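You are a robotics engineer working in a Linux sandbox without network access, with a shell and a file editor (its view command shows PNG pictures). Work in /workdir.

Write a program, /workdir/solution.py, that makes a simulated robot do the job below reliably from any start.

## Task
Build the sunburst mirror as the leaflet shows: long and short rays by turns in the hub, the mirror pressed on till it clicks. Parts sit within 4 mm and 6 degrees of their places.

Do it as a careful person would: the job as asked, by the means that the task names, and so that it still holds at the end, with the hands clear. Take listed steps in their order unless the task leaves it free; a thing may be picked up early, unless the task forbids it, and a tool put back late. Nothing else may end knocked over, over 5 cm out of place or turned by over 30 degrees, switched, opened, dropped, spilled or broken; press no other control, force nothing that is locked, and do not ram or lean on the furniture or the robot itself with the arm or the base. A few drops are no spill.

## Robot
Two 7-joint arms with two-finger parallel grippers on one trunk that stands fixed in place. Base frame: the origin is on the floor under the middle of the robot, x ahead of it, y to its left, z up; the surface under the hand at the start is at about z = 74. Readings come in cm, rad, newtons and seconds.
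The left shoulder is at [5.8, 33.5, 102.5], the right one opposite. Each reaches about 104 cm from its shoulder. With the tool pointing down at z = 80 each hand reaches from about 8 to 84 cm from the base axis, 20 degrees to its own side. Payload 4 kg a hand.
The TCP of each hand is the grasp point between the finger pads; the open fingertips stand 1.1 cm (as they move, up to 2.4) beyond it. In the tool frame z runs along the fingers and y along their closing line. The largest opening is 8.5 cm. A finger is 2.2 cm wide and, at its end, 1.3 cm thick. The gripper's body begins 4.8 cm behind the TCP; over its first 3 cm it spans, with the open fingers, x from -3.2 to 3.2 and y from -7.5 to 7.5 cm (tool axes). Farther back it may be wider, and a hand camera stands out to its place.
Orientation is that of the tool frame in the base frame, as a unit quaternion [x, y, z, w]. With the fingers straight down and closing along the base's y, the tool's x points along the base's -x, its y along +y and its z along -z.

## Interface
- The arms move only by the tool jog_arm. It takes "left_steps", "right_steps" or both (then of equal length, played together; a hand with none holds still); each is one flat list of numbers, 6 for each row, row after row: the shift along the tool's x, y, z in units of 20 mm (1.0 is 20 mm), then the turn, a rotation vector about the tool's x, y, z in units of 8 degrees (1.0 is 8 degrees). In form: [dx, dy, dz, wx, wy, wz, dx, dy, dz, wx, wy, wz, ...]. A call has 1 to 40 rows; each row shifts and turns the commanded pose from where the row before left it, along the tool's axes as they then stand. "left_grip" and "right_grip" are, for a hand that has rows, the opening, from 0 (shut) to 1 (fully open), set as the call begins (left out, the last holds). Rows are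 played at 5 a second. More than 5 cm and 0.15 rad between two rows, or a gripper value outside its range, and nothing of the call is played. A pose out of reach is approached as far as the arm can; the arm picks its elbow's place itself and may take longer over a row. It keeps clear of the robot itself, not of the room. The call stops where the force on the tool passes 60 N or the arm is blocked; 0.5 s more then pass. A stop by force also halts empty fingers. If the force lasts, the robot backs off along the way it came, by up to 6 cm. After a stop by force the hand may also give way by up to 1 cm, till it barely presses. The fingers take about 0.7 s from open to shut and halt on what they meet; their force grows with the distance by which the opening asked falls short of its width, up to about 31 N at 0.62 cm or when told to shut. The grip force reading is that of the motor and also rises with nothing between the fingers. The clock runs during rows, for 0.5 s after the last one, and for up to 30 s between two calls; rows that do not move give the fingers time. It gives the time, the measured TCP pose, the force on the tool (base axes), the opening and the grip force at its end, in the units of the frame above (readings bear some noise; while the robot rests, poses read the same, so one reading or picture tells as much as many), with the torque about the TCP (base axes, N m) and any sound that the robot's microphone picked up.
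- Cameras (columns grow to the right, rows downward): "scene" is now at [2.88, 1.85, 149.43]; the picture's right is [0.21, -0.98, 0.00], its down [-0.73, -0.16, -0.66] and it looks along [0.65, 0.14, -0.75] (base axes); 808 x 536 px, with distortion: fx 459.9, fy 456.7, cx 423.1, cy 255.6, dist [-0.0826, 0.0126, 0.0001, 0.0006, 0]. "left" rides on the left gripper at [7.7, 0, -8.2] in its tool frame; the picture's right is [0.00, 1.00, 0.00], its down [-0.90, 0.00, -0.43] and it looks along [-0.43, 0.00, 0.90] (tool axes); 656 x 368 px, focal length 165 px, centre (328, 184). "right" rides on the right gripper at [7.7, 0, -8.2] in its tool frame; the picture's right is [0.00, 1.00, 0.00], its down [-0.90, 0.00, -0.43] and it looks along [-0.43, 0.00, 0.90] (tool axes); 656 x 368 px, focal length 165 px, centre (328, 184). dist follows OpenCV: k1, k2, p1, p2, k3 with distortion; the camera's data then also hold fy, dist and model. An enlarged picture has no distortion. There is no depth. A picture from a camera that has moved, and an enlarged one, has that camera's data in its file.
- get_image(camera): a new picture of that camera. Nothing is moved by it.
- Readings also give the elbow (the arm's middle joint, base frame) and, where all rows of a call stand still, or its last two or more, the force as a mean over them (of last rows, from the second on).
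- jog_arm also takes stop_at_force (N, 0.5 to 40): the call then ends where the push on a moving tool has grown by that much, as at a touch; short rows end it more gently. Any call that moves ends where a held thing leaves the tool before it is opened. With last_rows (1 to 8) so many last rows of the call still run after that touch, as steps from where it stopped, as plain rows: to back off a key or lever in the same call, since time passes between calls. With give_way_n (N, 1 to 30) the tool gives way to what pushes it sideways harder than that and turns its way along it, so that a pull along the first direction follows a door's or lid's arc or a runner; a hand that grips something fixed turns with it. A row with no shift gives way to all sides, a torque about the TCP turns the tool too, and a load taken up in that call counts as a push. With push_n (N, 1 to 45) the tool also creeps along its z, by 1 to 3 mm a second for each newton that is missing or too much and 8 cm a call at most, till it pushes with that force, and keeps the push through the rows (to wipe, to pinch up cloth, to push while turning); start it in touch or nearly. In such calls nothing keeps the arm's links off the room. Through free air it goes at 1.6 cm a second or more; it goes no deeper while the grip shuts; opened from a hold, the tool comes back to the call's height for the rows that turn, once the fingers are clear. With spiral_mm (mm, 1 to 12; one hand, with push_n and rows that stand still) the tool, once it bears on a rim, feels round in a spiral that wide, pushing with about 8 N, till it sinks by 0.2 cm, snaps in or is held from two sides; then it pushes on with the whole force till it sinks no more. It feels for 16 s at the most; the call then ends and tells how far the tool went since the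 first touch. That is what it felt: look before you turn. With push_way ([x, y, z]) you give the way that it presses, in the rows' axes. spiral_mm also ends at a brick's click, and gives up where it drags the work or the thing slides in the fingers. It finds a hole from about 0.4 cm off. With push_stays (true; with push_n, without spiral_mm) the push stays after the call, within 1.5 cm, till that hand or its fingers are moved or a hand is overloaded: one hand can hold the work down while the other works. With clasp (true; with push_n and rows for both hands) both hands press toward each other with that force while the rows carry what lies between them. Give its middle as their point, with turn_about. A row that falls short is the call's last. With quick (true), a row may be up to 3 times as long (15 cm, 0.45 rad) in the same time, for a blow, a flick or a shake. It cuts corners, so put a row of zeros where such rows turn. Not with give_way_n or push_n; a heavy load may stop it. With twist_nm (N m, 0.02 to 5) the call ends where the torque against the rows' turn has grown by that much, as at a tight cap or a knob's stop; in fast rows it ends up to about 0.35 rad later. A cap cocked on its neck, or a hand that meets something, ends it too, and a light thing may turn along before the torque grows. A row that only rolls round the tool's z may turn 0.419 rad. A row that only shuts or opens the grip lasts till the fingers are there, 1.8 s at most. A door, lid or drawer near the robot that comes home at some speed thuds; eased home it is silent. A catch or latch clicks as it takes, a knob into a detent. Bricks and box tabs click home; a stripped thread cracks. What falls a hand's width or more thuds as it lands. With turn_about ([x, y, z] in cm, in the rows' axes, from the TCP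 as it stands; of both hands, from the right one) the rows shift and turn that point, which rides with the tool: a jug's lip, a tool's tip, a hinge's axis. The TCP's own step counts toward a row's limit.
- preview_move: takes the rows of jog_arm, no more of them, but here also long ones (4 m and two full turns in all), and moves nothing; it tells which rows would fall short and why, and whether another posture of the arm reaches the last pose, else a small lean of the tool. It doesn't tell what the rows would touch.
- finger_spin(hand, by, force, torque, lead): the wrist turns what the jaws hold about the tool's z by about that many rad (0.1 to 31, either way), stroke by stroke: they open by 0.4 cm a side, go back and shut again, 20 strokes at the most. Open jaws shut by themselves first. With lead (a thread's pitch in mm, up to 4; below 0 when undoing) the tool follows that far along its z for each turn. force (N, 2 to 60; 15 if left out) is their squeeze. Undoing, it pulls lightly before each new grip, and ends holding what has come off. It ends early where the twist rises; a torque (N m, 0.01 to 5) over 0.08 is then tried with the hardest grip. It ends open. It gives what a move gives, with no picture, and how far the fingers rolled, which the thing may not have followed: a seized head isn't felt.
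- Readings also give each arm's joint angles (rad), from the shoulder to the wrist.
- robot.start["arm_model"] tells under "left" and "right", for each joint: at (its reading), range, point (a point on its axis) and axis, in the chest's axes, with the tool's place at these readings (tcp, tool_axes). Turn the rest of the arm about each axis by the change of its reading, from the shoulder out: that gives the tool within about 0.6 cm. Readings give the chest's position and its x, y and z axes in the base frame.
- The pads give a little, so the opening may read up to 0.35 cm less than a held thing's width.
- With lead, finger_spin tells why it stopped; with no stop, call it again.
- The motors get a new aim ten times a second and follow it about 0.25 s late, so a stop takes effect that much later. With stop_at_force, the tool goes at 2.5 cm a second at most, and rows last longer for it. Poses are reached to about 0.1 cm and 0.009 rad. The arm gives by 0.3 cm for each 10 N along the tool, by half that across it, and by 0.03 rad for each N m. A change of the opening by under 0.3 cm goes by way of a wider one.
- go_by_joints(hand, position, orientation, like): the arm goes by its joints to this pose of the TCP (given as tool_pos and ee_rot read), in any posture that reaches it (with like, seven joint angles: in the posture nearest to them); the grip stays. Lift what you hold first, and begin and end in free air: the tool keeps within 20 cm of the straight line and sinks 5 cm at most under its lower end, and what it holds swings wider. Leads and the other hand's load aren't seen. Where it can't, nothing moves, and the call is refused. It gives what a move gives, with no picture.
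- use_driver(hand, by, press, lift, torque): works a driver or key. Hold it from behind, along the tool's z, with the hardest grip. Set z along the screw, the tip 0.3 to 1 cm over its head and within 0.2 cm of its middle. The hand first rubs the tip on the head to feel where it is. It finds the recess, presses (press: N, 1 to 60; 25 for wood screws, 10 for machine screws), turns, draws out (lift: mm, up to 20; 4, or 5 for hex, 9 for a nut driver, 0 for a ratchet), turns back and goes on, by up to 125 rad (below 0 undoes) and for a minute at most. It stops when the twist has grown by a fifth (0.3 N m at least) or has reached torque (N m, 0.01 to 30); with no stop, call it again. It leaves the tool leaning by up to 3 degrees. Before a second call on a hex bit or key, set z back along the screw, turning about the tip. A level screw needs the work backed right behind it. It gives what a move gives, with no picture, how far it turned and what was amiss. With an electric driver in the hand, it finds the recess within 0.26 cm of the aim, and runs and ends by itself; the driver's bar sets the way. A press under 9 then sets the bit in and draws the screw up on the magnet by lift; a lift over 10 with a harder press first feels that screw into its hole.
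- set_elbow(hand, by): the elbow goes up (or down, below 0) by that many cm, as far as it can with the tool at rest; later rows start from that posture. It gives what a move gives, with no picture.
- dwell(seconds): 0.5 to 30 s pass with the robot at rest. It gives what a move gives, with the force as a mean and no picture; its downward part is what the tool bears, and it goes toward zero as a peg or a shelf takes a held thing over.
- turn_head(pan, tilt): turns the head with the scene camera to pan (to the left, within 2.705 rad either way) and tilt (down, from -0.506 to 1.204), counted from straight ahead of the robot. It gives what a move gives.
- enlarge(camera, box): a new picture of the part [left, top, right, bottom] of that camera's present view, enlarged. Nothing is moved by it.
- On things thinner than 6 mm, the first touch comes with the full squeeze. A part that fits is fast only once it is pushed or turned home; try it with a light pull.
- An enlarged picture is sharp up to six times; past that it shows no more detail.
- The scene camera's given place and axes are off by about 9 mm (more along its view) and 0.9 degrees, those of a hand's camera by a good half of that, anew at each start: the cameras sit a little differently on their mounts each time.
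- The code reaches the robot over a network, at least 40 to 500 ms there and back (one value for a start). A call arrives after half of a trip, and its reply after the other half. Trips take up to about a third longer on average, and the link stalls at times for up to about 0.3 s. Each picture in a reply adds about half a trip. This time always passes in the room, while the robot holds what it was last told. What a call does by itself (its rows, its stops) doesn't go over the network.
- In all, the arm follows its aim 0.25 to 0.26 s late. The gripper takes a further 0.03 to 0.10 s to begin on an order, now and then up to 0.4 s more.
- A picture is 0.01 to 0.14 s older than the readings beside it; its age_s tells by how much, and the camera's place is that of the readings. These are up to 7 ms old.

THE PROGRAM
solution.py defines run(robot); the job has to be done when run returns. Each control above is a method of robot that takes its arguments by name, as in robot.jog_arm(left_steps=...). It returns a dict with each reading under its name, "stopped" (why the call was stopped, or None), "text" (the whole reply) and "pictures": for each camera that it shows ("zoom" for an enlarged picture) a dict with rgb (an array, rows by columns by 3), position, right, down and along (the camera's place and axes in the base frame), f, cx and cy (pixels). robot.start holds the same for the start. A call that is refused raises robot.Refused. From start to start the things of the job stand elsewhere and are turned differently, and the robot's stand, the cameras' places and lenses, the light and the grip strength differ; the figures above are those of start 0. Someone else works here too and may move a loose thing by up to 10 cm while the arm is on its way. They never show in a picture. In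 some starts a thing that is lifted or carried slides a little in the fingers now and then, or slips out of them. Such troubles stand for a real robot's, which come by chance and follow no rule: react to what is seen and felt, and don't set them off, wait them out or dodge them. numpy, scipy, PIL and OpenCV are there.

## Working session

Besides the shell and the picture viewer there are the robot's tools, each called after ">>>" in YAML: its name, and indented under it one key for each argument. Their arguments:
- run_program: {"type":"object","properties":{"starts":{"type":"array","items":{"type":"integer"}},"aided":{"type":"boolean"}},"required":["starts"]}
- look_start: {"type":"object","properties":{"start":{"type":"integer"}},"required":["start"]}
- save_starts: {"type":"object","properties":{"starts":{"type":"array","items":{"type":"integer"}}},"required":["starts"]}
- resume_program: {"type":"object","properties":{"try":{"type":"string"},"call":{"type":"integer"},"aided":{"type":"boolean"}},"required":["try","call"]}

Start 0 reads:
time_s: 0.0
left_tool_pos: [41.72, 19.34, 107.8]
left_ee_rot: [0.0, 1.0, 0.0, 0.0]
left_force: [0.1, 0.2, 0.0]
left_torque: [-0.01, -0.03, 0.03]
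left_gripper_width: 8.5
left_grip_force: 0.0
left_joint angles: [-0.457, 0.356, -1.147, 1.539, 0.325, 1.457, 2.44]
left_elbow: [18.44, 40.18, 141.93]
right_tool_pos: [50.8, -19.29, 103.36]
right_ee_rot: [0.0, 1.0, 0.0, 0.0]
right_force: [-0.1, -0.5, 0.8]
right_torque: [0.02, -0.02, -0.01]
right_gripper_width: 8.52
right_grip_force: 0.1
right_joint angles: [-0.206, 0.522, -0.834, 1.379, 0.384, 1.407, 2.517]
right_elbow: [25.97, -37.95, 139.61]
chest position: [0.0, -0.0, 102.48]
chest axes: [[1.0, -0.0004, 0.0], [0.0004, 1.0, 0.0], [0.0, 0.0, 1.0]]
head pan, tilt: [0.216, 0.846]
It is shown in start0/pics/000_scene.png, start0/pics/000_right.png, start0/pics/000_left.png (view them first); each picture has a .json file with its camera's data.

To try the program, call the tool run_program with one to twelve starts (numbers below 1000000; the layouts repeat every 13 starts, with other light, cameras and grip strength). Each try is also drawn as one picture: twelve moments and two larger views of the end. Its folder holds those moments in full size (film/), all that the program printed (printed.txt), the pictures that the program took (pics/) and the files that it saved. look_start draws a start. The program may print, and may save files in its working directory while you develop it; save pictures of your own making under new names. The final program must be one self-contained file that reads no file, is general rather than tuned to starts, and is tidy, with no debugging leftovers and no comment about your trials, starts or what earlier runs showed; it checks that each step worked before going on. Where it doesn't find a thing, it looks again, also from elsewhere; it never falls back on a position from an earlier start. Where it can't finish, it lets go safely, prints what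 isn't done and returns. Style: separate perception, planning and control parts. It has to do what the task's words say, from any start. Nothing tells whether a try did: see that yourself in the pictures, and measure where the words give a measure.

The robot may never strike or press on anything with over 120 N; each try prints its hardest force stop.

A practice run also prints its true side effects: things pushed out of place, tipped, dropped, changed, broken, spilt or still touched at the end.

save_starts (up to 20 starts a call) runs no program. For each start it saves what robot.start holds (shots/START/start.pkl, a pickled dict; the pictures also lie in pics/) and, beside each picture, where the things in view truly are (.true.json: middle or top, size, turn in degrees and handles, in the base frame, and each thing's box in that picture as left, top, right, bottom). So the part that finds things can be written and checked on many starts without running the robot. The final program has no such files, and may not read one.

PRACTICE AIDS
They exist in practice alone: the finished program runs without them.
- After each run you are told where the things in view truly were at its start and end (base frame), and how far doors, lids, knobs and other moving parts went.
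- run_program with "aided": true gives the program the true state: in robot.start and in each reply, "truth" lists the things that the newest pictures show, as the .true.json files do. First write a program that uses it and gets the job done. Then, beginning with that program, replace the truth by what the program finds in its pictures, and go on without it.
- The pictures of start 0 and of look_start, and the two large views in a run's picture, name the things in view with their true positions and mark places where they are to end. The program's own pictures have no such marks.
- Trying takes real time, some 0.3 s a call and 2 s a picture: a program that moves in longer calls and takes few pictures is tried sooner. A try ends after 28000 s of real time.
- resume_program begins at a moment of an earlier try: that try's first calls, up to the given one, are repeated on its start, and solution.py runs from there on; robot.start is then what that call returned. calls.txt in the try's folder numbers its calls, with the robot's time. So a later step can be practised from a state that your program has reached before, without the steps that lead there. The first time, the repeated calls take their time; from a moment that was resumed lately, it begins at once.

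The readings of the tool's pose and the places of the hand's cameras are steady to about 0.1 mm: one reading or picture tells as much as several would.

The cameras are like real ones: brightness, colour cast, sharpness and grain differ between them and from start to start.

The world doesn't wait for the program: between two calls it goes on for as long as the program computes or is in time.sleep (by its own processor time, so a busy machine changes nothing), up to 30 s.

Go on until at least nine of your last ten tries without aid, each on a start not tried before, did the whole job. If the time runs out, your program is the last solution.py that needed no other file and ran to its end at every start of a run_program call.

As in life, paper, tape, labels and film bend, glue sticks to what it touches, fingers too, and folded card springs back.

```bash
cd /workdir; ls -laR . | head -50; for f in start0/pics/*.json; do echo $f; cat $f; echo; done; nproc; free -g; python3 -V
```

```text
.:
total 16
drwxr-xr-x  4 agent agent 4096 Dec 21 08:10 .
drwxr-xr-x 22 root  root  4096 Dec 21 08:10 ..
drwxr-xr-x  2 agent agent 4096 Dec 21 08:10 pics
drwxr-xr-x  3 agent agent 4096 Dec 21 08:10 start0

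./pics:
total 8
drwxr-xr-x 2 agent agent 4096 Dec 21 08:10 .
drwxr-xr-x 4 agent agent 4096 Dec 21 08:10 ..

./start0:
total 12
drwxr-xr-x 3 agent agent 4096 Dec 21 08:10 .
drwxr-xr-x 4 agent agent 4096 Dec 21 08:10 ..
drwxr-xr-x 2 agent agent 4096 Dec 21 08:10 pics

./start0/pics:
total 1152
drwxr-xr-x 2 agent agent   4096 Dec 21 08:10 .
drwxr-xr-x 3 agent agent   4096 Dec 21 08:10 ..
-rw-r--r-- 1 agent agent    189 Jan  1  1970 000_left.json
-rw-r--r-- 1 agent agent 308643 Jan  1  1970 000_left.png
-rw-r--r-- 1 agent agent    192 Jan  1  1970 000_right.json
-rw-r--r-- 1 agent agent 328319 Jan  1  1970 000_right.png
-rw-r--r-- 1 agent agent    270 Jan  1  1970 000_scene.json
-rw-r--r-- 1 agent agent 512185 Jan  1  1970 000_scene.png
start0/pics/000_left.json
{"position": [34.07, 19.39, 116.02], "right": [0.0, 1.0, -0.0007], "down": [0.902, 0.0004, 0.4316], "along": [0.4316, -0.0007, -0.902], "f": 164.7, "cx": 328.0, "cy": 184.0, "age_s": 0.047}
start0/pics/000_right.json
{"position": [43.08, -19.25, 111.46], "right": [0.0, 1.0, -0.0006], "down": [0.9021, 0.0003, 0.4315], "along": [0.4315, -0.0006, -0.9021], "f": 164.7, "cx": 328.0, "cy": 184.0, "age_s": 0.029}
start0/pics/000_scene.json
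{"position": [2.88, 1.85, 149.43], "right": [0.2138, -0.9769, 0.0], "down": [-0.732, -0.1602, -0.6622], "along": [0.6469, 0.1416, -0.7493], "f": 459.9, "cx": 423.1, "cy": 255.6, "fy": 456.7, "dist": [-0.0826, 0.0126, 0.0001, 0.0006, 0], "model": "radial", "age_s": 0.04}
2
               total        used        free      shared  buff/cache   available
Mem:               3           0           3           0           0           3
Swap:              0           0           0
Python 3.13.15
```

View /workdir/start0/pics/000_scene.png

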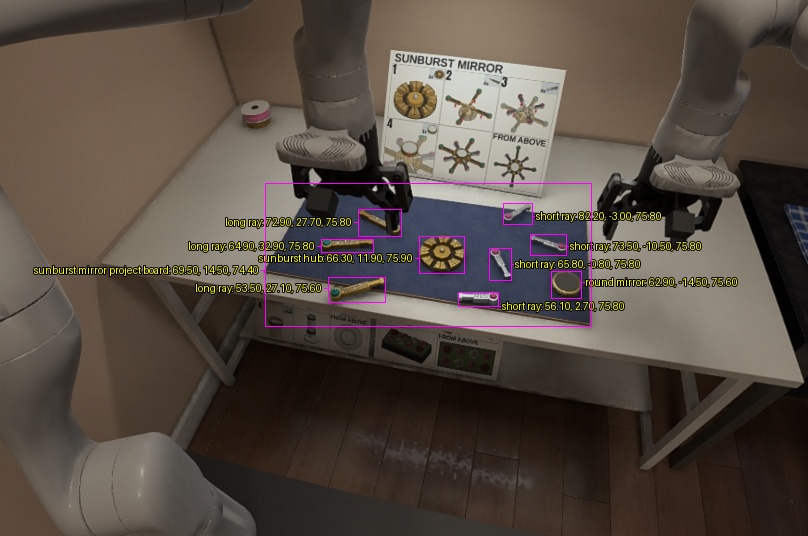

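View /workdir/start0/pics/000_right.png

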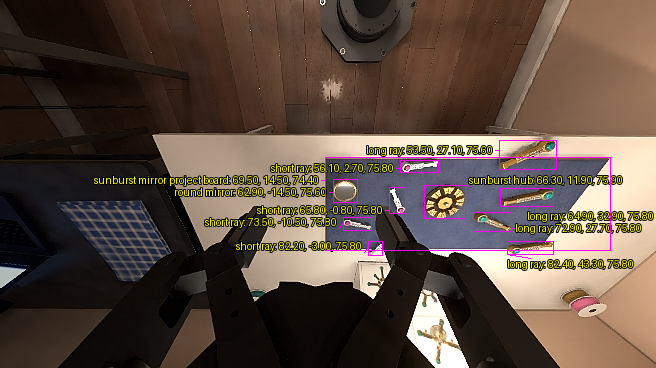

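View /workdir/start0/pics/000_left.png

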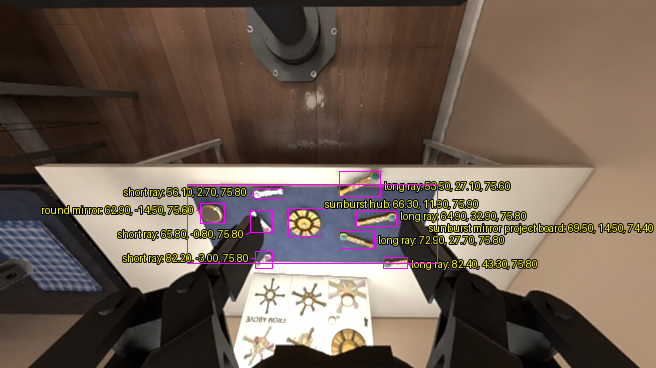

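>>> save_starts:
  starts: [0,1,2,3,4,5,6,7,8,9,10,11,12]

```text
shots/0: start.pkl, pics/000_scene.true.json, pics/000_right.true.json, pics/000_left.true.json
shots/1: start.pkl, pics/000_scene.true.json, pics/000_right.true.json, pics/000_left.true.json
shots/2: start.pkl, pics/000_scene.true.json, pics/000_right.true.json, pics/000_left.true.json
shots/3: start.pkl, pics/000_scene.true.json, pics/000_right.true.json, pics/000_left.true.json
shots/4: start.pkl, pics/000_scene.true.json, pics/000_right.true.json, pics/000_left.true.json
shots/5: start.pkl, pics/000_scene.true.json, pics/000_right.true.json, pics/000_left.true.json
shots/6: start.pkl, pics/000_scene.true.json, pics/000_right.true.json, pics/000_left.true.json
shots/7: start.pkl, pics/000_scene.true.json, pics/000_right.true.json, pics/000_left.true.json
shots/8: start.pkl, pics/000_scene.true.json, pics/000_right.true.json, pics/000_left.true.json
shots/9: start.pkl, pics/000_scene.true.json, pics/000_right.true.json, pics/000_left.true.json
shots/10: start.pkl, pics/000_scene.true.json, pics/000_right.true.json, pics/000_left.true.json
shots/11: start.pkl, pics/000_scene.true.json, pics/000_right.true.json, pics/000_left.true.json
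shots/12: start.pkl, pics/000_scene.true.json, pics/000_right.true.json, pics/000_left.true.json
```

```bash
cd /workdir; ls -R shots | head -40; cat shots/0/pics/*scene*.true.json; python3 -c "
import pickle
d=pickle.load(open('shots/0/start.pkl','rb'))
for k,v in d.items():
    if k=='pictures':
        for c,p in v.items(): print(c,{a:(b if a!='rgb' else b.shape) for a,b in p.items()})
    else: print(k,v)
"; python3 -c "import cv2, scipy, numpy; print(cv2.__version__, scipy.__version__, numpy.__version__)"; pip list 2>/dev/null
```

```text
shots:
0
1
10
11
12
2
3
4
5
6
7
8
9

shots/0:
pics
start.pkl

shots/0/pics:
000_left.json
000_left.png
000_left.true.json
000_right.json
000_right.png
000_right.true.json
000_scene.json
000_scene.png
000_scene.true.json

shots/1:
pics
start.pkl

shots/1/pics:
000_left.json
000_left.png
000_left.true.json
000_right.json
000_right.png
{"time_s": 0.0, "things": [{"name": "sunburst hub", "centre": [66.3, 11.9, 75.9], "size": [9.6, 9.6, 2.2], "yaw": -18.0, "tilt": 0, "foot_top_z": [74.8, 77.0], "box": [419, 236, 464, 273]}, {"name": "long ray", "centre": [53.5, 27.1, 75.6], "size": [11.4, 2.6, 2.0], "yaw": 117.0, "tilt": 11, "foot_top_z": [73.9, 77.3], "box": [328, 277, 385, 302]}, {"name": "short ray", "centre": [56.1, 2.7, 75.8], "size": [8.0, 2.2, 2.0], "yaw": -82.0, "tilt": 0, "foot_top_z": [74.8, 76.8], "box": [458, 292, 498, 306]}, {"name": "long ray", "centre": [64.9, 32.9, 75.8], "size": [11.4, 2.6, 2.0], "yaw": 105.0, "tilt": 0, "foot_top_z": [74.8, 76.7], "box": [321, 239, 373, 252]}, {"name": "short ray", "centre": [65.8, -0.8, 75.8], "size": [8.0, 2.2, 2.0], "yaw": 29.0, "tilt": 0, "foot_top_z": [74.8, 76.8], "box": [489, 248, 511, 280]}, {"name": "long ray", "centre": [72.9, 27.7, 75.8], "size": [11.4, 2.6, 2.0], "yaw": -112.0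, "tilt": 0, "foot_top_z": [74.8, 76.7], "box": [358, 209, 401, 236]}, {"name": "short ray", "centre": [73.5, -10.5, 75.8], "size": [8.0, 2.2, 2.0], "yaw": -105.0, "tilt": 0, "foot_top_z": [74.8, 76.8], "box": [530, 234, 566, 255]}, {"name": "long ray", "centre": [82.4, 43.3, 75.8], "size": [11.4, 2.6, 2.0], "yaw": -77.0, "tilt": 0, "foot_top_z": [74.8, 76.7]}, {"name": "short ray", "centre": [82.2, -3.0, 75.8], "size": [8.0, 2.2, 2.0], "yaw": 139.0, "tilt": 0, "foot_top_z": [74.8, 76.8], "box": [503, 203, 532, 224]}, {"name": "round mirror", "centre": [62.9, -14.5, 75.6], "size": [5.8, 5.8, 1.6], "yaw": -165.0, "tilt": 0, "foot_top_z": [74.8, 76.4], "box": [551, 271, 581, 298]}, {"name": "sunburst mirror project board", "centre": [69.5, 14.5, 74.4], "size": [68.0, 30.0, 0.8], "yaw": -90.0, "tilt": 0, "foot_top_z": [74.0, 74.8], "box": [265, 183, 591, 326]}]}stopped None
text time_s: 0.0
left_tool_pos: [41.72, 19.34, 107.8]
left_ee_rot: [0.0, 1.0, 0.0, 0.0]
left_force: [0.1, 0.2, 0.0]
left_torque: [-0.01, -0.03, 0.03]
left_gripper_width: 8.5
left_grip_force: 0.0
left_joint angles: [-0.457, 0.356, -1.147, 1.539, 0.325, 1.457, 2.44]
left_elbow: [18.44, 40.18, 141.93]
right_tool_pos: [50.8, -19.29, 103.36]
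right_ee_rot: [0.0, 1.0, 0.0, 0.0]
right_force: [-0.1, -0.5, 0.8]
right_torque: [0.02, -0.02, -0.01]
right_gripper_width: 8.52
right_grip_force: 0.1
right_joint angles: [-0.206, 0.522, -0.834, 1.379, 0.384, 1.407, 2.517]
right_elbow: [25.97, -37.95, 139.61]
chest position: [0.0, -0.0, 102.48]
chest axes: [[1.0, -0.0004, 0.0], [0.0004, 1.0, 0.0], [0.0, 0.0, 1.0]]
head pan, tilt: [0.216, 0.846]
time_s 0.0
left_tool_pos [41.72, 19.34, 107.8]
left_ee_rot [0.0, 1.0, 0.0, 0.0]
left_force [0.1, 0.2, 0.0]
left_torque [-0.01, -0.03, 0.03]
left_gripper_width 8.5
left_grip_force 0.0
left_joint angles [-0.457, 0.356, -1.147, 1.539, 0.325, 1.457, 2.44]
left_elbow [18.44, 40.18, 141.93]
right_tool_pos [50.8, -19.29, 103.36]
right_ee_rot [0.0, 1.0, 0.0, 0.0]
right_force [-0.1, -0.5, 0.8]
right_torque [0.02, -0.02, -0.01]
right_gripper_width 8.52
right_grip_force 0.1
right_joint angles [-0.206, 0.522, -0.834, 1.379, 0.384, 1.407, 2.517]
right_elbow [25.97, -37.95, 139.61]
chest position [0.0, -0.0, 102.48]
chest axes [[1.0, -0.0004, 0.0], [0.0004, 1.0, 0.0], [0.0, 0.0, 1.0]]
head pan, tilt [0.216, 0.846]
scene {'position': array([  2.88,   1.85, 149.43]), 'right': array([ 0.2138, -0.9769,  0.    ]), 'down': array([-0.732 , -0.1602, -0.6622]), 'along': array([ 0.6469,  0.1416, -0.7493]), 'f': 459.9, 'cx': 423.1, 'cy': 255.6, 'fy': 456.7, 'dist': array([-0.0826,  0.0126,  0.0001,  0.0006,  0.    ]), 'model': 'radial', 'age_s': 0.04, 'rgb': (536, 808, 3)}
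right {'position': array([ 43.08, -19.25, 111.46]), 'right': array([ 0.e+00,  1.e+00, -6.e-04]), 'down': array([9.021e-01, 3.000e-04, 4.315e-01]), 'along': array([ 4.315e-01, -6.000e-04, -9.021e-01]), 'f': 164.7, 'cx': 328.0, 'cy': 184.0, 'age_s': 0.029, 'rgb': (368, 656, 3)}
left {'position': array([ 34.07,  19.39, 116.02]), 'right': array([ 0.e+00,  1.e+00, -7.e-04]), 'down': array([9.020e-01, 4.000e-04, 4.316e-01]), 'along': array([ 4.316e-01, -7.000e-04, -9.020e-01]), 'f': 164.7, 'cx': 328.0, 'cy': 184.0, 'age_s': 0.047, 'rgb': (368, 656, 3)}
arm_model {'left': {'at': [-0.45675, 0.35587, -1.14633, 1.53868, 0.3255, 1.45718, 2.4391], 'range': [[-3.05433, 3.05433], [-2.19911, 2.19911], [-3.05433, 3.05433], [0.03491, 2.53073], [-3.05433, 3.05433], [-2.04204, 2.04204], [-3.05433, 3.05433]], 'point': [[6.0, 33.0, -12.84], [5.76, 33.48, 0.0], [12.06, 37.29, 19.72], [18.27, 40.05, 39.64], [33.69, 26.18, 37.48], [41.71, 19.37, 36.28], [41.7, 19.36, 19.53]], 'axis': [[0.0, 0.0, -1.0], [-0.4411, 0.8975, 0.0], [0.3127, 0.1537, 0.9373], [0.5849, 0.7464, -0.3175], [0.7581, -0.6422, -0.1134], [0.6464, 0.763, 0.0002], [0.0001, 0.0001, -1.0]], 'slides': [False, False, False, False, False, False, False], 'tcp': [41.71, 19.36, 5.33], 'tool_axes': [[-1.0, 0.0004, -0.0001], [0.0004, 1.0, 0.0001], [0.0001, 0.0001, -1.0]]}, 'right': {'at': [-0.20525, 0.52133, -0.83444, 1.37916, 0.38345, 1.40674, 2.51746], 'range': [[-3.05433, 3.05433], [-2.19911, 2.19911], [-3.05433, 3.05433], [0.03491, 2.53073], [-3.05433, 3.05433], [-2.04204, 2.04204], [-3.05433, 3.05433]], 'point': [[6.0, -33.0, -12.84], [5.89, -33.53, 0.0], [16.02, -36.29, 18.24], [25.96, -37.92, 36.72], [42.34, -25.41, 33.56], [50.81, -19.29, 31.83], [50.81, -19.27, 15.08]], 'axis': [[0.0, 0.0, 1.0], [0.2039, 0.979, 0.0], [-0.4876, 0.1015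, -0.8671], [-0.4921, 0.7884, 0.369], [-0.8008, -0.5762, 0.1632], [-0.5841, 0.8117, 0.0], [-0.0001, -0.0001, 1.0]], 'slides': [False, False, False, False, False, False, False], 'tcp': [50.81, -19.27, 0.88], 'tool_axes': [[-1.0, 0.0004, -0.0001], [0.0004, 1.0, 0.0001], [0.0001, 0.0001, -1.0]]}}
4.12.0 1.16.1 2.3.5
```

```bash
cd /workdir; python3 -c "
import json,pickle
for s in range(13):
    d=pickle.load(open(f'shots/{s}/start.pkl','rb'))
    print('==',s,d['left_tool_pos'],d['right_tool_pos'],d['chest position'],d['chest axes'][0],d['head pan, tilt'], d['pictures']['scene']['position'], d['pictures']['scene']['f'], d['pictures']['left']['f'], d['pictures']['right']['f'])
    for t in json.load(open(f'shots/{s}/pics/000_scene.true.json'))['things']:
        print('  ',t['name'],t['centre'],t['size'],t['yaw'],t['tilt'],t['foot_top_z'], 'box' in t)
"
python3 -c "
from PIL import Image
import numpy as np
ims=[Image.open(f'/workdir/shots/{s}/pics/000_scene.png') for s in range(1,13)]
for k in range(2):
    W=Image.new('RGB',(808*2,536*3))
    for i,im in enumerate(ims[k*6:k*6+6]): W.paste(im,((i%2)*808,(i//2)*536))
    W.save(f'/tmp/m{k}.png')
"
```

```text
== 0 [41.72, 19.34, 107.8] [50.8, -19.29, 103.36] [0.0, -0.0, 102.48] [1.0, -0.0004, 0.0] [0.216, 0.846] [  2.88   1.85 149.43] 459.9 164.7 164.7
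   sunburst hub [66.3, 11.9, 75.9] [9.6, 9.6, 2.2] -18.0 0 [74.8, 77.0] True
   long ray [53.5, 27.1, 75.6] [11.4, 2.6, 2.0] 117.0 11 [73.9, 77.3] True
   short ray [56.1, 2.7, 75.8] [8.0, 2.2, 2.0] -82.0 0 [74.8, 76.8] True
   long ray [64.9, 32.9, 75.8] [11.4, 2.6, 2.0] 105.0 0 [74.8, 76.7] True
   short ray [65.8, -0.8, 75.8] [8.0, 2.2, 2.0] 29.0 0 [74.8, 76.8] True
   long ray [72.9, 27.7, 75.8] [11.4, 2.6, 2.0] -112.0 0 [74.8, 76.7] True
   short ray [73.5, -10.5, 75.8] [8.0, 2.2, 2.0] -105.0 0 [74.8, 76.8] True
   long ray [82.4, 43.3, 75.8] [11.4, 2.6, 2.0] -77.0 0 [74.8, 76.7] False
   short ray [82.2, -3.0, 75.8] [8.0, 2.2, 2.0] 139.0 0 [74.8, 76.8] True
   round mirror [62.9, -14.5, 75.6] [5.8, 5.8, 1.6] -165.0 0 [74.8, 76.4] True
   sunburst mirror project board [69.5, 14.5, 74.4] [68.0, 30.0, 0.8] -90.0 0 [74.0, 74.8] True
== 1 [50.0, 21.32, 105.08] [51.36, -17.76, 103.57] [-0.01, -0.0, 102.47] [1.0, -0.0004, 0.0] [0.038, 0.911] [  2.67   0.32 148.89] 401.7 164.7 164.7
   sunburst hub [65.7, 16.1, 75.9] [9.6, 9.6, 2.2] 149.0 0 [74.8, 77.0] True
   long ray [50.0, 27.7, 75.0] [11.4, 2.6, 2.0] -76.0 0 [74.0, 76.0] True
   short ray [53.0, -1.5, 75.0] [8.0, 2.2, 2.0] 99.0 0 [74.0, 76.0] True
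   long ray [60.0, 35.7, 75.8] [11.4, 2.6, 2.0] 100.0 0 [74.8, 76.7] True
   short ray [61.3, -8.3, 75.8] [8.0, 2.2, 2.0] 146.0 0 [74.8, 76.7] True
   long ray [73.0, 34.2, 75.8] [11.4, 2.6, 2.0] 92.0 0 [74.8, 76.7] True
   short ray [74.0, -11.9, 75.8] [8.0, 2.2, 2.0] 92.0 0 [74.8, 76.7] True
   long ray [79.5, 21.3, 75.8] [11.4, 2.6, 2.0] -87.0 0 [74.8, 76.7] True
   short ray [78.4, -0.3, 75.8] [8.0, 2.2, 2.0] 1.0 0 [74.8, 76.7] True
   round mirror [59.8, -16.9, 75.6] [5.8, 5.8, 1.6] 110.0 0 [74.8, 76.4] True
   sunburst mirror project board [69.5, 9.5, 74.4] [68.0, 30.0, 0.8] -90.0 0 [74.0, 74.8] True
== 2 [53.19, 11.11, 100.81] [51.07, -36.43, 102.07] [-0.01, -0.0, 102.47] [1.0, 0.0, 0.0] [-0.134, 0.876] [  2.82  -1.14 149.18] 370.7 164.7 164.7
   sunburst hub [68.6, -3.2, 75.9] [9.6, 9.6, 2.2] 103.0 0 [74.8, 77.0] True
   long ray [57.0, 16.7, 75.8] [11.4, 2.6, 2.0] -173.0 0 [74.8, 76.7] True
   short ray [55.9, -20.6, 75.8] [8.0, 2.2, 2.0] -96.0 0 [74.8, 76.8] True
   long ray [65.9, 24.2, 75.8] [11.4, 2.6, 2.0] 86.0 0 [74.8, 76.7] True
   short ray [62.0, -21.5, 75.8] [8.0, 2.2, 2.0] -68.0 0 [74.8, 76.8] True
   long ray [72.5, 28.7, 75.8] [11.4, 2.6, 2.0] -115.0 0 [74.8, 76.7] True
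   short ray [73.7, -22.3, 75.8] [8.0, 2.2, 2.0] -67.0 0 [74.8, 76.8] True
   long ray [80.1, 15.4, 75.8] [11.4, 2.6, 2.0] -120.0 0 [74.8, 76.7] True
   short ray [82.4, -24.5, 75.8] [8.0, 2.2, 2.0] -169.0 0 [74.8, 76.8] True
   round mirror [63.3, -36.9, 75.2] [5.8, 5.8, 1.6] -38.0 9 [73.8, 76.7] True
   sunburst mirror project board [69.5, -0.5, 74.4] [68.0, 30.0, 0.8] -90.0 0 [74.0, 74.8] True
== 3 [33.11, 54.79, 105.76] [52.43, -34.4, 99.0] [0.0, 0.0, 102.48] [1.0, -0.0004, 0.0] [-0.154, 0.831] [  3.07  -1.35 149.57] 391.7 164.7 164.7
   sunburst hub [61.6, 6.9, 75.9] [9.6, 9.6, 2.2] -129.0 0 [74.8, 77.0] True
   long ray [53.3, 28.8, 75.6] [11.4, 2.6, 2.0] -113.0 11 [73.9, 77.2] True
   short ray [54.0, -10.4, 75.7] [8.0, 2.2, 2.0] -141.0 13 [73.9, 77.5] True
   long ray [65.7, 36.5, 75.8] [11.4, 2.6, 2.0] 76.0 0 [74.8, 76.7] True
   short ray [57.2, -19.7, 75.8] [8.0, 2.2, 2.0] 57.0 0 [74.8, 76.8] True
   long ray [70.3, 21.5, 75.8] [11.4, 2.6, 2.0] 152.0 0 [74.8, 76.7] True
   short ray [73.9, -11.1, 75.8] [8.0, 2.2, 2.0] 107.0 0 [74.8, 76.8] True
   long ray [80.0, 29.1, 75.8] [11.4, 2.6, 2.0] 88.0 0 [74.8, 76.7] True
   short ray [79.9, -7.5, 75.8] [8.0, 2.2, 2.0] 75.0 0 [74.8, 76.8] True
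   round mirror [66.7, -21.7, 75.6] [5.8, 5.8, 1.6] 120.0 0 [74.8, 76.4] True
== 4 [43.44, 15.1, 108.78] [51.69, -29.03, 102.73] [0.01, 0.01, 102.49] [1.0, 0.0, 0.0] [0.222, 0.871] [  2.73   1.88 149.23] 476.8 164.7 164.7
   sunburst hub [63.4, 9.4, 75.9] [9.6, 9.6, 2.2] -176.0 0 [74.8, 77.0] True
   long ray [57.0, 41.6, 75.8] [11.4, 2.6, 2.0] 103.0 0 [74.8, 76.7] True
   short ray [54.0, -7.1, 75.8] [8.0, 2.2, 2.0] 89.0 0 [74.8, 76.8] True
   long ray [59.8, 29.0, 75.8] [11.4, 2.6, 2.0] -46.0 0 [74.8, 76.7] True
   short ray [61.3, -0.8, 75.8] [8.0, 2.2, 2.0] 152.0 0 [74.8, 76.7] True
   long ray [68.9, 40.0, 75.8] [11.4, 2.6, 2.0] -19.0 0 [74.8, 76.7] True
   short ray [72.1, -9.0, 75.8] [8.0, 2.2, 2.0] -87.0 0 [74.8, 76.8] True
   long ray [75.4, 24.1, 75.8] [11.4, 2.6, 2.0] -169.0 0 [74.8, 76.7] True
   short ray [79.8, -10.5, 75.8] [8.0, 2.2, 2.0] -17.0 0 [74.8, 76.7] True
   round mirror [59.9, -14.3, 75.6] [5.8, 5.8, 1.6] -88.0 0 [74.8, 76.4] True
   sunburst mirror project board [68.2, 10.0, 74.4] [68.0, 30.0, 0.8] -89.0 0 [74.0, 74.8] True
== 5 [46.59, 28.0, 107.31] [49.54, -22.39, 106.47] [0.0, 0.01, 102.47] [1.0, -0.0004, 0.0] [0.278, 0.883] [  2.53   2.31 149.13] 455.2 164.7 164.7
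   sunburst hub [66.4, 15.1, 75.9] [9.6, 9.6, 2.2] -134.0 0 [74.8, 77.0] True
   long ray [54.8, 44.0, 75.8] [11.4, 2.6, 2.0] -146.0 10 [73.9, 77.8] True
   short ray [54.3, -4.6, 75.8] [8.0, 2.2, 2.0] -167.0 12 [74.0, 77.6] True
   long ray [64.9, 29.5, 75.8] [11.4, 2.6, 2.0] -149.0 0 [74.8, 76.7] True
   short ray [63.3, -8.2, 75.8] [8.0, 2.2, 2.0] 82.0 0 [74.8, 76.8] True
   long ray [65.6, 42.3, 75.8] [11.4, 2.6, 2.0] -63.0 0 [74.8, 76.7] True
   short ray [71.4, 0.4, 75.8] [8.0, 2.2, 2.0] -114.0 0 [74.8, 76.8] True
   long ray [77.8, 27.3, 75.8] [11.4, 2.6, 2.0] 97.0 0 [74.8, 76.7] True
   short ray [80.9, 7.2, 75.8] [8.0, 2.2, 2.0] -46.0 0 [74.8, 76.8] True
   round mirror [74.8, -16.2, 75.3] [5.8, 5.8, 1.6] 49.0 10 [73.8, 76.8] True
   sunburst mirror project board [69.5, 19.5, 74.4] [68.0, 30.0, 0.8] -90.0 0 [74.0, 74.8] True
== 6 [52.28, 14.86, 99.8] [49.06, -23.43, 102.78] [0.01, -0.02, 102.47] [1.0, -0.0004, 0.0] [0.157, 0.855] [  2.92   1.35 149.36] 426.7 164.7 164.7
   sunburst hub [64.8, 11.3, 75.9] [9.6, 9.6, 2.2] -180.0 0 [74.8, 77.0] True
   long ray [55.0, 40.3, 75.8] [11.4, 2.6, 2.0] -54.0 0 [74.8, 76.7] True
   short ray [56.7, -9.2, 75.8] [8.0, 2.2, 2.0] -133.0 0 [74.8, 76.7] True
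   long ray [61.3, 21.4, 75.8] [11.4, 2.6, 2.0] 17.0 0 [74.8, 76.7] True
   short ray [68.0, -5.5, 75.8] [8.0, 2.2, 2.0] -4.0 0 [74.8, 76.7] True
   long ray [74.1, 33.9, 75.8] [11.4, 2.6, 2.0] -35.0 0 [74.8, 76.7] True
   short ray [73.2, -17.5, 75.8] [8.0, 2.2, 2.0] 63.0 0 [74.8, 76.7] True
   long ray [80.3, 21.9, 75.8] [11.4, 2.6, 2.0] -158.0 0 [74.8, 76.7] True
   short ray [80.0, -9.6, 75.8] [8.0, 2.2, 2.0] -92.0 0 [74.8, 76.8] True
   round mirror [62.9, -22.6, 75.6] [5.8, 5.8, 1.6] -145.0 0 [74.8, 76.4] True
   sunburst mirror project board [69.5, 9.5, 74.4] [68.0, 30.0, 0.8] -90.0 0 [74.0, 74.8] True
== 7 [52.21, 15.0, 99.25] [49.19, -23.13, 103.17] [0.03, -0.0, 102.48] [1.0, -0.0004, 0.0] [0.072, 0.794] [  3.36   0.64 149.9 ] 483.5 164.7 164.7
   sunburst hub [66.1, 10.2, 75.9] [9.6, 9.6, 2.2] 101.0 0 [74.8, 77.0] True
   long ray [58.6, 26.5, 75.8] [11.4, 2.6, 2.0] -109.0 0 [74.8, 76.7] True
   short ray [52.9, -16.2, 75.8] [8.0, 2.2, 2.0] -97.0 0 [74.8, 76.8] True
   long ray [66.9, 36.8, 75.8] [11.4, 2.6, 2.0] 83.0 0 [74.8, 76.7] True
   short ray [58.3, -4.4, 75.8] [8.0, 2.2, 2.0] -5.0 0 [74.8, 76.7] True
   long ray [71.4, 24.6, 75.8] [11.4, 2.6, 2.0] -172.0 0 [74.8, 76.7] True
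   short ray [69.0, -5.1, 75.8] [8.0, 2.2, 2.0] 134.0 0 [74.8, 76.7] True
   long ray [77.4, 33.1, 75.8] [11.4, 2.6, 2.0] -32.0 0 [74.8, 76.7] True
   short ray [81.1, -12.9, 75.8] [8.0, 2.2, 2.0] -174.0 0 [74.8, 76.7] True
   round mirror [63.5, -19.7, 75.6] [5.8, 5.8, 1.6] -119.0 0 [74.8, 76.4] True
   sunburst mirror project board [69.0, 11.9, 74.4] [68.0, 30.0, 0.8] -93.0 0 [74.0, 74.8] True
== 8 [56.34, 42.17, 101.49] [44.01, -13.22, 109.25] [-0.01, -0.01, 102.49] [1.0, -0.0004, 0.0] [0.283, 0.852] [  2.71   2.41 149.4 ] 445.7 164.7 164.7
   sunburst hub [66.1, 30.5, 75.9] [9.6, 9.6, 2.2] -158.0 0 [74.8, 77.0] True
   long ray [57.2, 44.3, 75.8] [11.4, 2.6, 2.0] -89.0 0 [74.8, 76.7] True
   short ray [59.0, 0.4, 75.8] [8.0, 2.2, 2.0] -87.0 0 [74.8, 76.8] True
   long ray [62.9, 49.9, 75.8] [11.4, 2.6, 2.0] -101.0 0 [74.8, 76.7] True
   short ray [62.4, 7.8, 75.8] [8.0, 2.2, 2.0] -6.0 0 [74.8, 76.8] True
   long ray [73.6, 47.5, 75.8] [11.4, 2.6, 2.0] -100.0 0 [74.8, 76.7] True
   short ray [71.3, 4.5, 75.8] [8.0, 2.2, 2.0] 134.0 0 [74.8, 76.8] True
   long ray [82.6, 54.1, 75.7] [11.4, 2.6, 2.0] 128.0 9 [73.9, 77.5] True
   short ray [81.5, 5.6, 75.8] [8.0, 2.2, 2.0] -17.0 0 [74.8, 76.8] True
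   round mirror [66.6, -3.8, 75.6] [5.8, 5.8, 1.6] 87.0 0 [74.8, 76.4] True
   sunburst mirror project board [69.5, 19.5, 74.4] [68.0, 30.0, 0.8] -90.0 0 [74.0, 74.8] True
== 9 [49.93, 21.41, 101.96] [47.11, -27.12, 107.52] [-0.01, 0.0, 102.47] [1.0, -0.0004, 0.0] [0.054, 0.852] [  3.04   0.47 149.4 ] 388.8 164.7 164.7
   sunburst hub [63.7, 9.2, 75.9] [9.6, 9.6, 2.2] -40.0 0 [74.8, 77.0] True
   long ray [56.5, 31.5, 75.8] [11.4, 2.6, 2.0] 74.0 0 [74.8, 76.7] True
   short ray [52.2, -9.0, 75.0] [8.0, 2.2, 2.0] 99.0 0 [74.0, 76.0] True
   long ray [66.0, 29.2, 75.8] [11.4, 2.6, 2.0] 86.0 0 [74.8, 76.7] True
   short ray [66.1, -14.6, 75.8] [8.0, 2.2, 2.0] -94.0 0 [74.8, 76.8] True
   long ray [75.2, 22.2, 75.8] [11.4, 2.6, 2.0] 68.0 0 [74.8, 76.7] True
   short ray [73.0, -14.6, 75.8] [8.0, 2.2, 2.0] -88.0 0 [74.8, 76.8] True
   long ray [94.3, 27.6, 75.0] [11.4, 2.6, 2.0] -30.0 0 [74.0, 76.0] True
   short ray [78.7, -11.6, 75.8] [8.0, 2.2, 2.0] -98.0 0 [74.8, 76.7] True
   round mirror [64.1, -26.3, 75.6] [5.8, 5.8, 1.6] 113.0 0 [74.8, 76.4] True
   sunburst mirror project board [69.5, 4.5, 74.4] [68.0, 30.0, 0.8] -90.0 0 [74.0, 74.8] True
== 10 [32.97, 55.07, 105.52] [53.32, -33.01, 101.05] [0.01, -0.01, 102.5] [1.0, -0.0004, 0.0] [-0.093, 0.99] [  2.1   -0.72 148.25] 419.8 164.7 164.7
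   sunburst hub [67.5, 11.3, 75.9] [9.6, 9.6, 2.2] 3.0 0 [74.8, 77.0] True
   long ray [56.0, 34.5, 75.8] [11.4, 2.6, 2.0] 29.0 0 [74.8, 76.7] True
   short ray [54.2, -9.8, 75.6] [8.0, 2.2, 2.0] 119.0 16 [73.9, 77.4] True
   long ray [66.3, 32.0, 75.8] [11.4, 2.6, 2.0] -73.0 0 [74.8, 76.7] True
   short ray [68.5, -14.2, 75.8] [8.0, 2.2, 2.0] -95.0 0 [74.8, 76.8] True
   long ray [74.1, 36.6, 75.8] [11.4, 2.6, 2.0] -76.0 0 [74.8, 76.8] True
   short ray [73.3, -16.0, 75.8] [8.0, 2.2, 2.0] -88.0 0 [74.8, 76.8] True
   long ray [78.5, 23.2, 75.8] [11.4, 2.6, 2.0] -89.0 0 [74.8, 76.7] True
   short ray [83.7, -12.4, 75.8] [8.0, 2.2, 2.0] -110.0 0 [74.8, 76.8] True
   round mirror [66.6, -25.4, 75.6] [5.8, 5.8, 1.6] -64.0 0 [74.8, 76.4] True
== 11 [30.76, 57.46, 108.84] [52.04, -15.62, 103.93] [-0.01, 0.0, 102.47] [1.0, -0.0004, 0.0] [0.087, 0.862] [  2.95   0.75 149.31] 436.9 164.7 164.7
   sunburst hub [72.7, 17.3, 75.9] [9.6, 9.6, 2.2] 113.0 0 [74.8, 77.0] True
   long ray [59.4, 21.1, 75.8] [11.4, 2.6, 2.0] 95.0 0 [74.8, 76.7] True
   short ray [53.8, -2.2, 75.6] [8.0, 2.2, 2.0] 114.0 17 [73.9, 77.3] True
   long ray [66.0, 34.2, 75.8] [11.4, 2.6, 2.0] 86.0 0 [74.8, 76.7] True
   short ray [66.3, -11.1, 75.8] [8.0, 2.2, 2.0] -163.0 0 [74.8, 76.8] True
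   long ray [74.5, 38.7, 75.8] [11.4, 2.6, 2.0] -85.0 0 [74.8, 76.7] True
   short ray [68.7, -0.8, 75.8] [8.0, 2.2, 2.0] 172.0 0 [74.8, 76.8] True
   long ray [83.1, 23.3, 75.8] [11.4, 2.6, 2.0] 80.0 0 [74.8, 76.7] True
   short ray [82.0, -14.1, 75.8] [8.0, 2.2, 2.0] 173.0 0 [74.8, 76.8] True
   round mirror [64.2, -20.8, 75.6] [5.8, 5.8, 1.6] -41.0 0 [74.8, 76.4] True
   sunburst mirror project board [69.5, 9.5, 74.4] [68.0, 30.0, 0.8] -90.0 0 [74.0, 74.8] True
== 12 [53.79, 7.95, 103.07] [42.69, -33.66, 108.57] [-0.03, -0.02, 102.5] [1.0, -0.0004, 0.0] [-0.003, 0.841] [ 3.1100e+00 -4.0000e-02  1.4948e+02] 381.4 164.7 164.7
   sunburst hub [69.5, -0.5, 75.9] [9.6, 9.6, 2.2] -90.0 0 [74.8, 77.0] True
   long ray [59.1, 27.5, 75.8] [11.4, 2.6, 2.0] 79.0 0 [74.8, 76.7] True
   short ray [61.1, -23.4, 75.8] [8.0, 2.2, 2.0] -2.0 0 [74.8, 76.7] True
   long ray [66.8, 12.2, 75.8] [11.4, 2.6, 2.0] 5.0 0 [74.8, 76.7] True
   short ray [64.3, -15.6, 75.8] [8.0, 2.2, 2.0] 96.0 0 [74.8, 76.7] True
   long ray [73.0, 24.2, 75.8] [11.4, 2.6, 2.0] 92.0 0 [74.8, 76.7] True
   short ray [72.8, -13.9, 75.8] [8.0, 2.2, 2.0] -99.0 0 [74.8, 76.7] True
   long ray [80.0, 27.3, 75.8] [11.4, 2.6, 2.0] -89.0 0 [74.8, 76.7] True
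   short ray [76.5, -26.3, 75.8] [8.0, 2.2, 2.0] 112.0 0 [74.8, 76.7] True
   round mirror [65.0, -34.1, 75.6] [5.8, 5.8, 1.6] 46.0 0 [74.8, 76.4] True
   sunburst mirror project board [69.5, -0.5, 74.4] [68.0, 30.0, 0.8] -90.0 0 [74.0, 74.8] True
```

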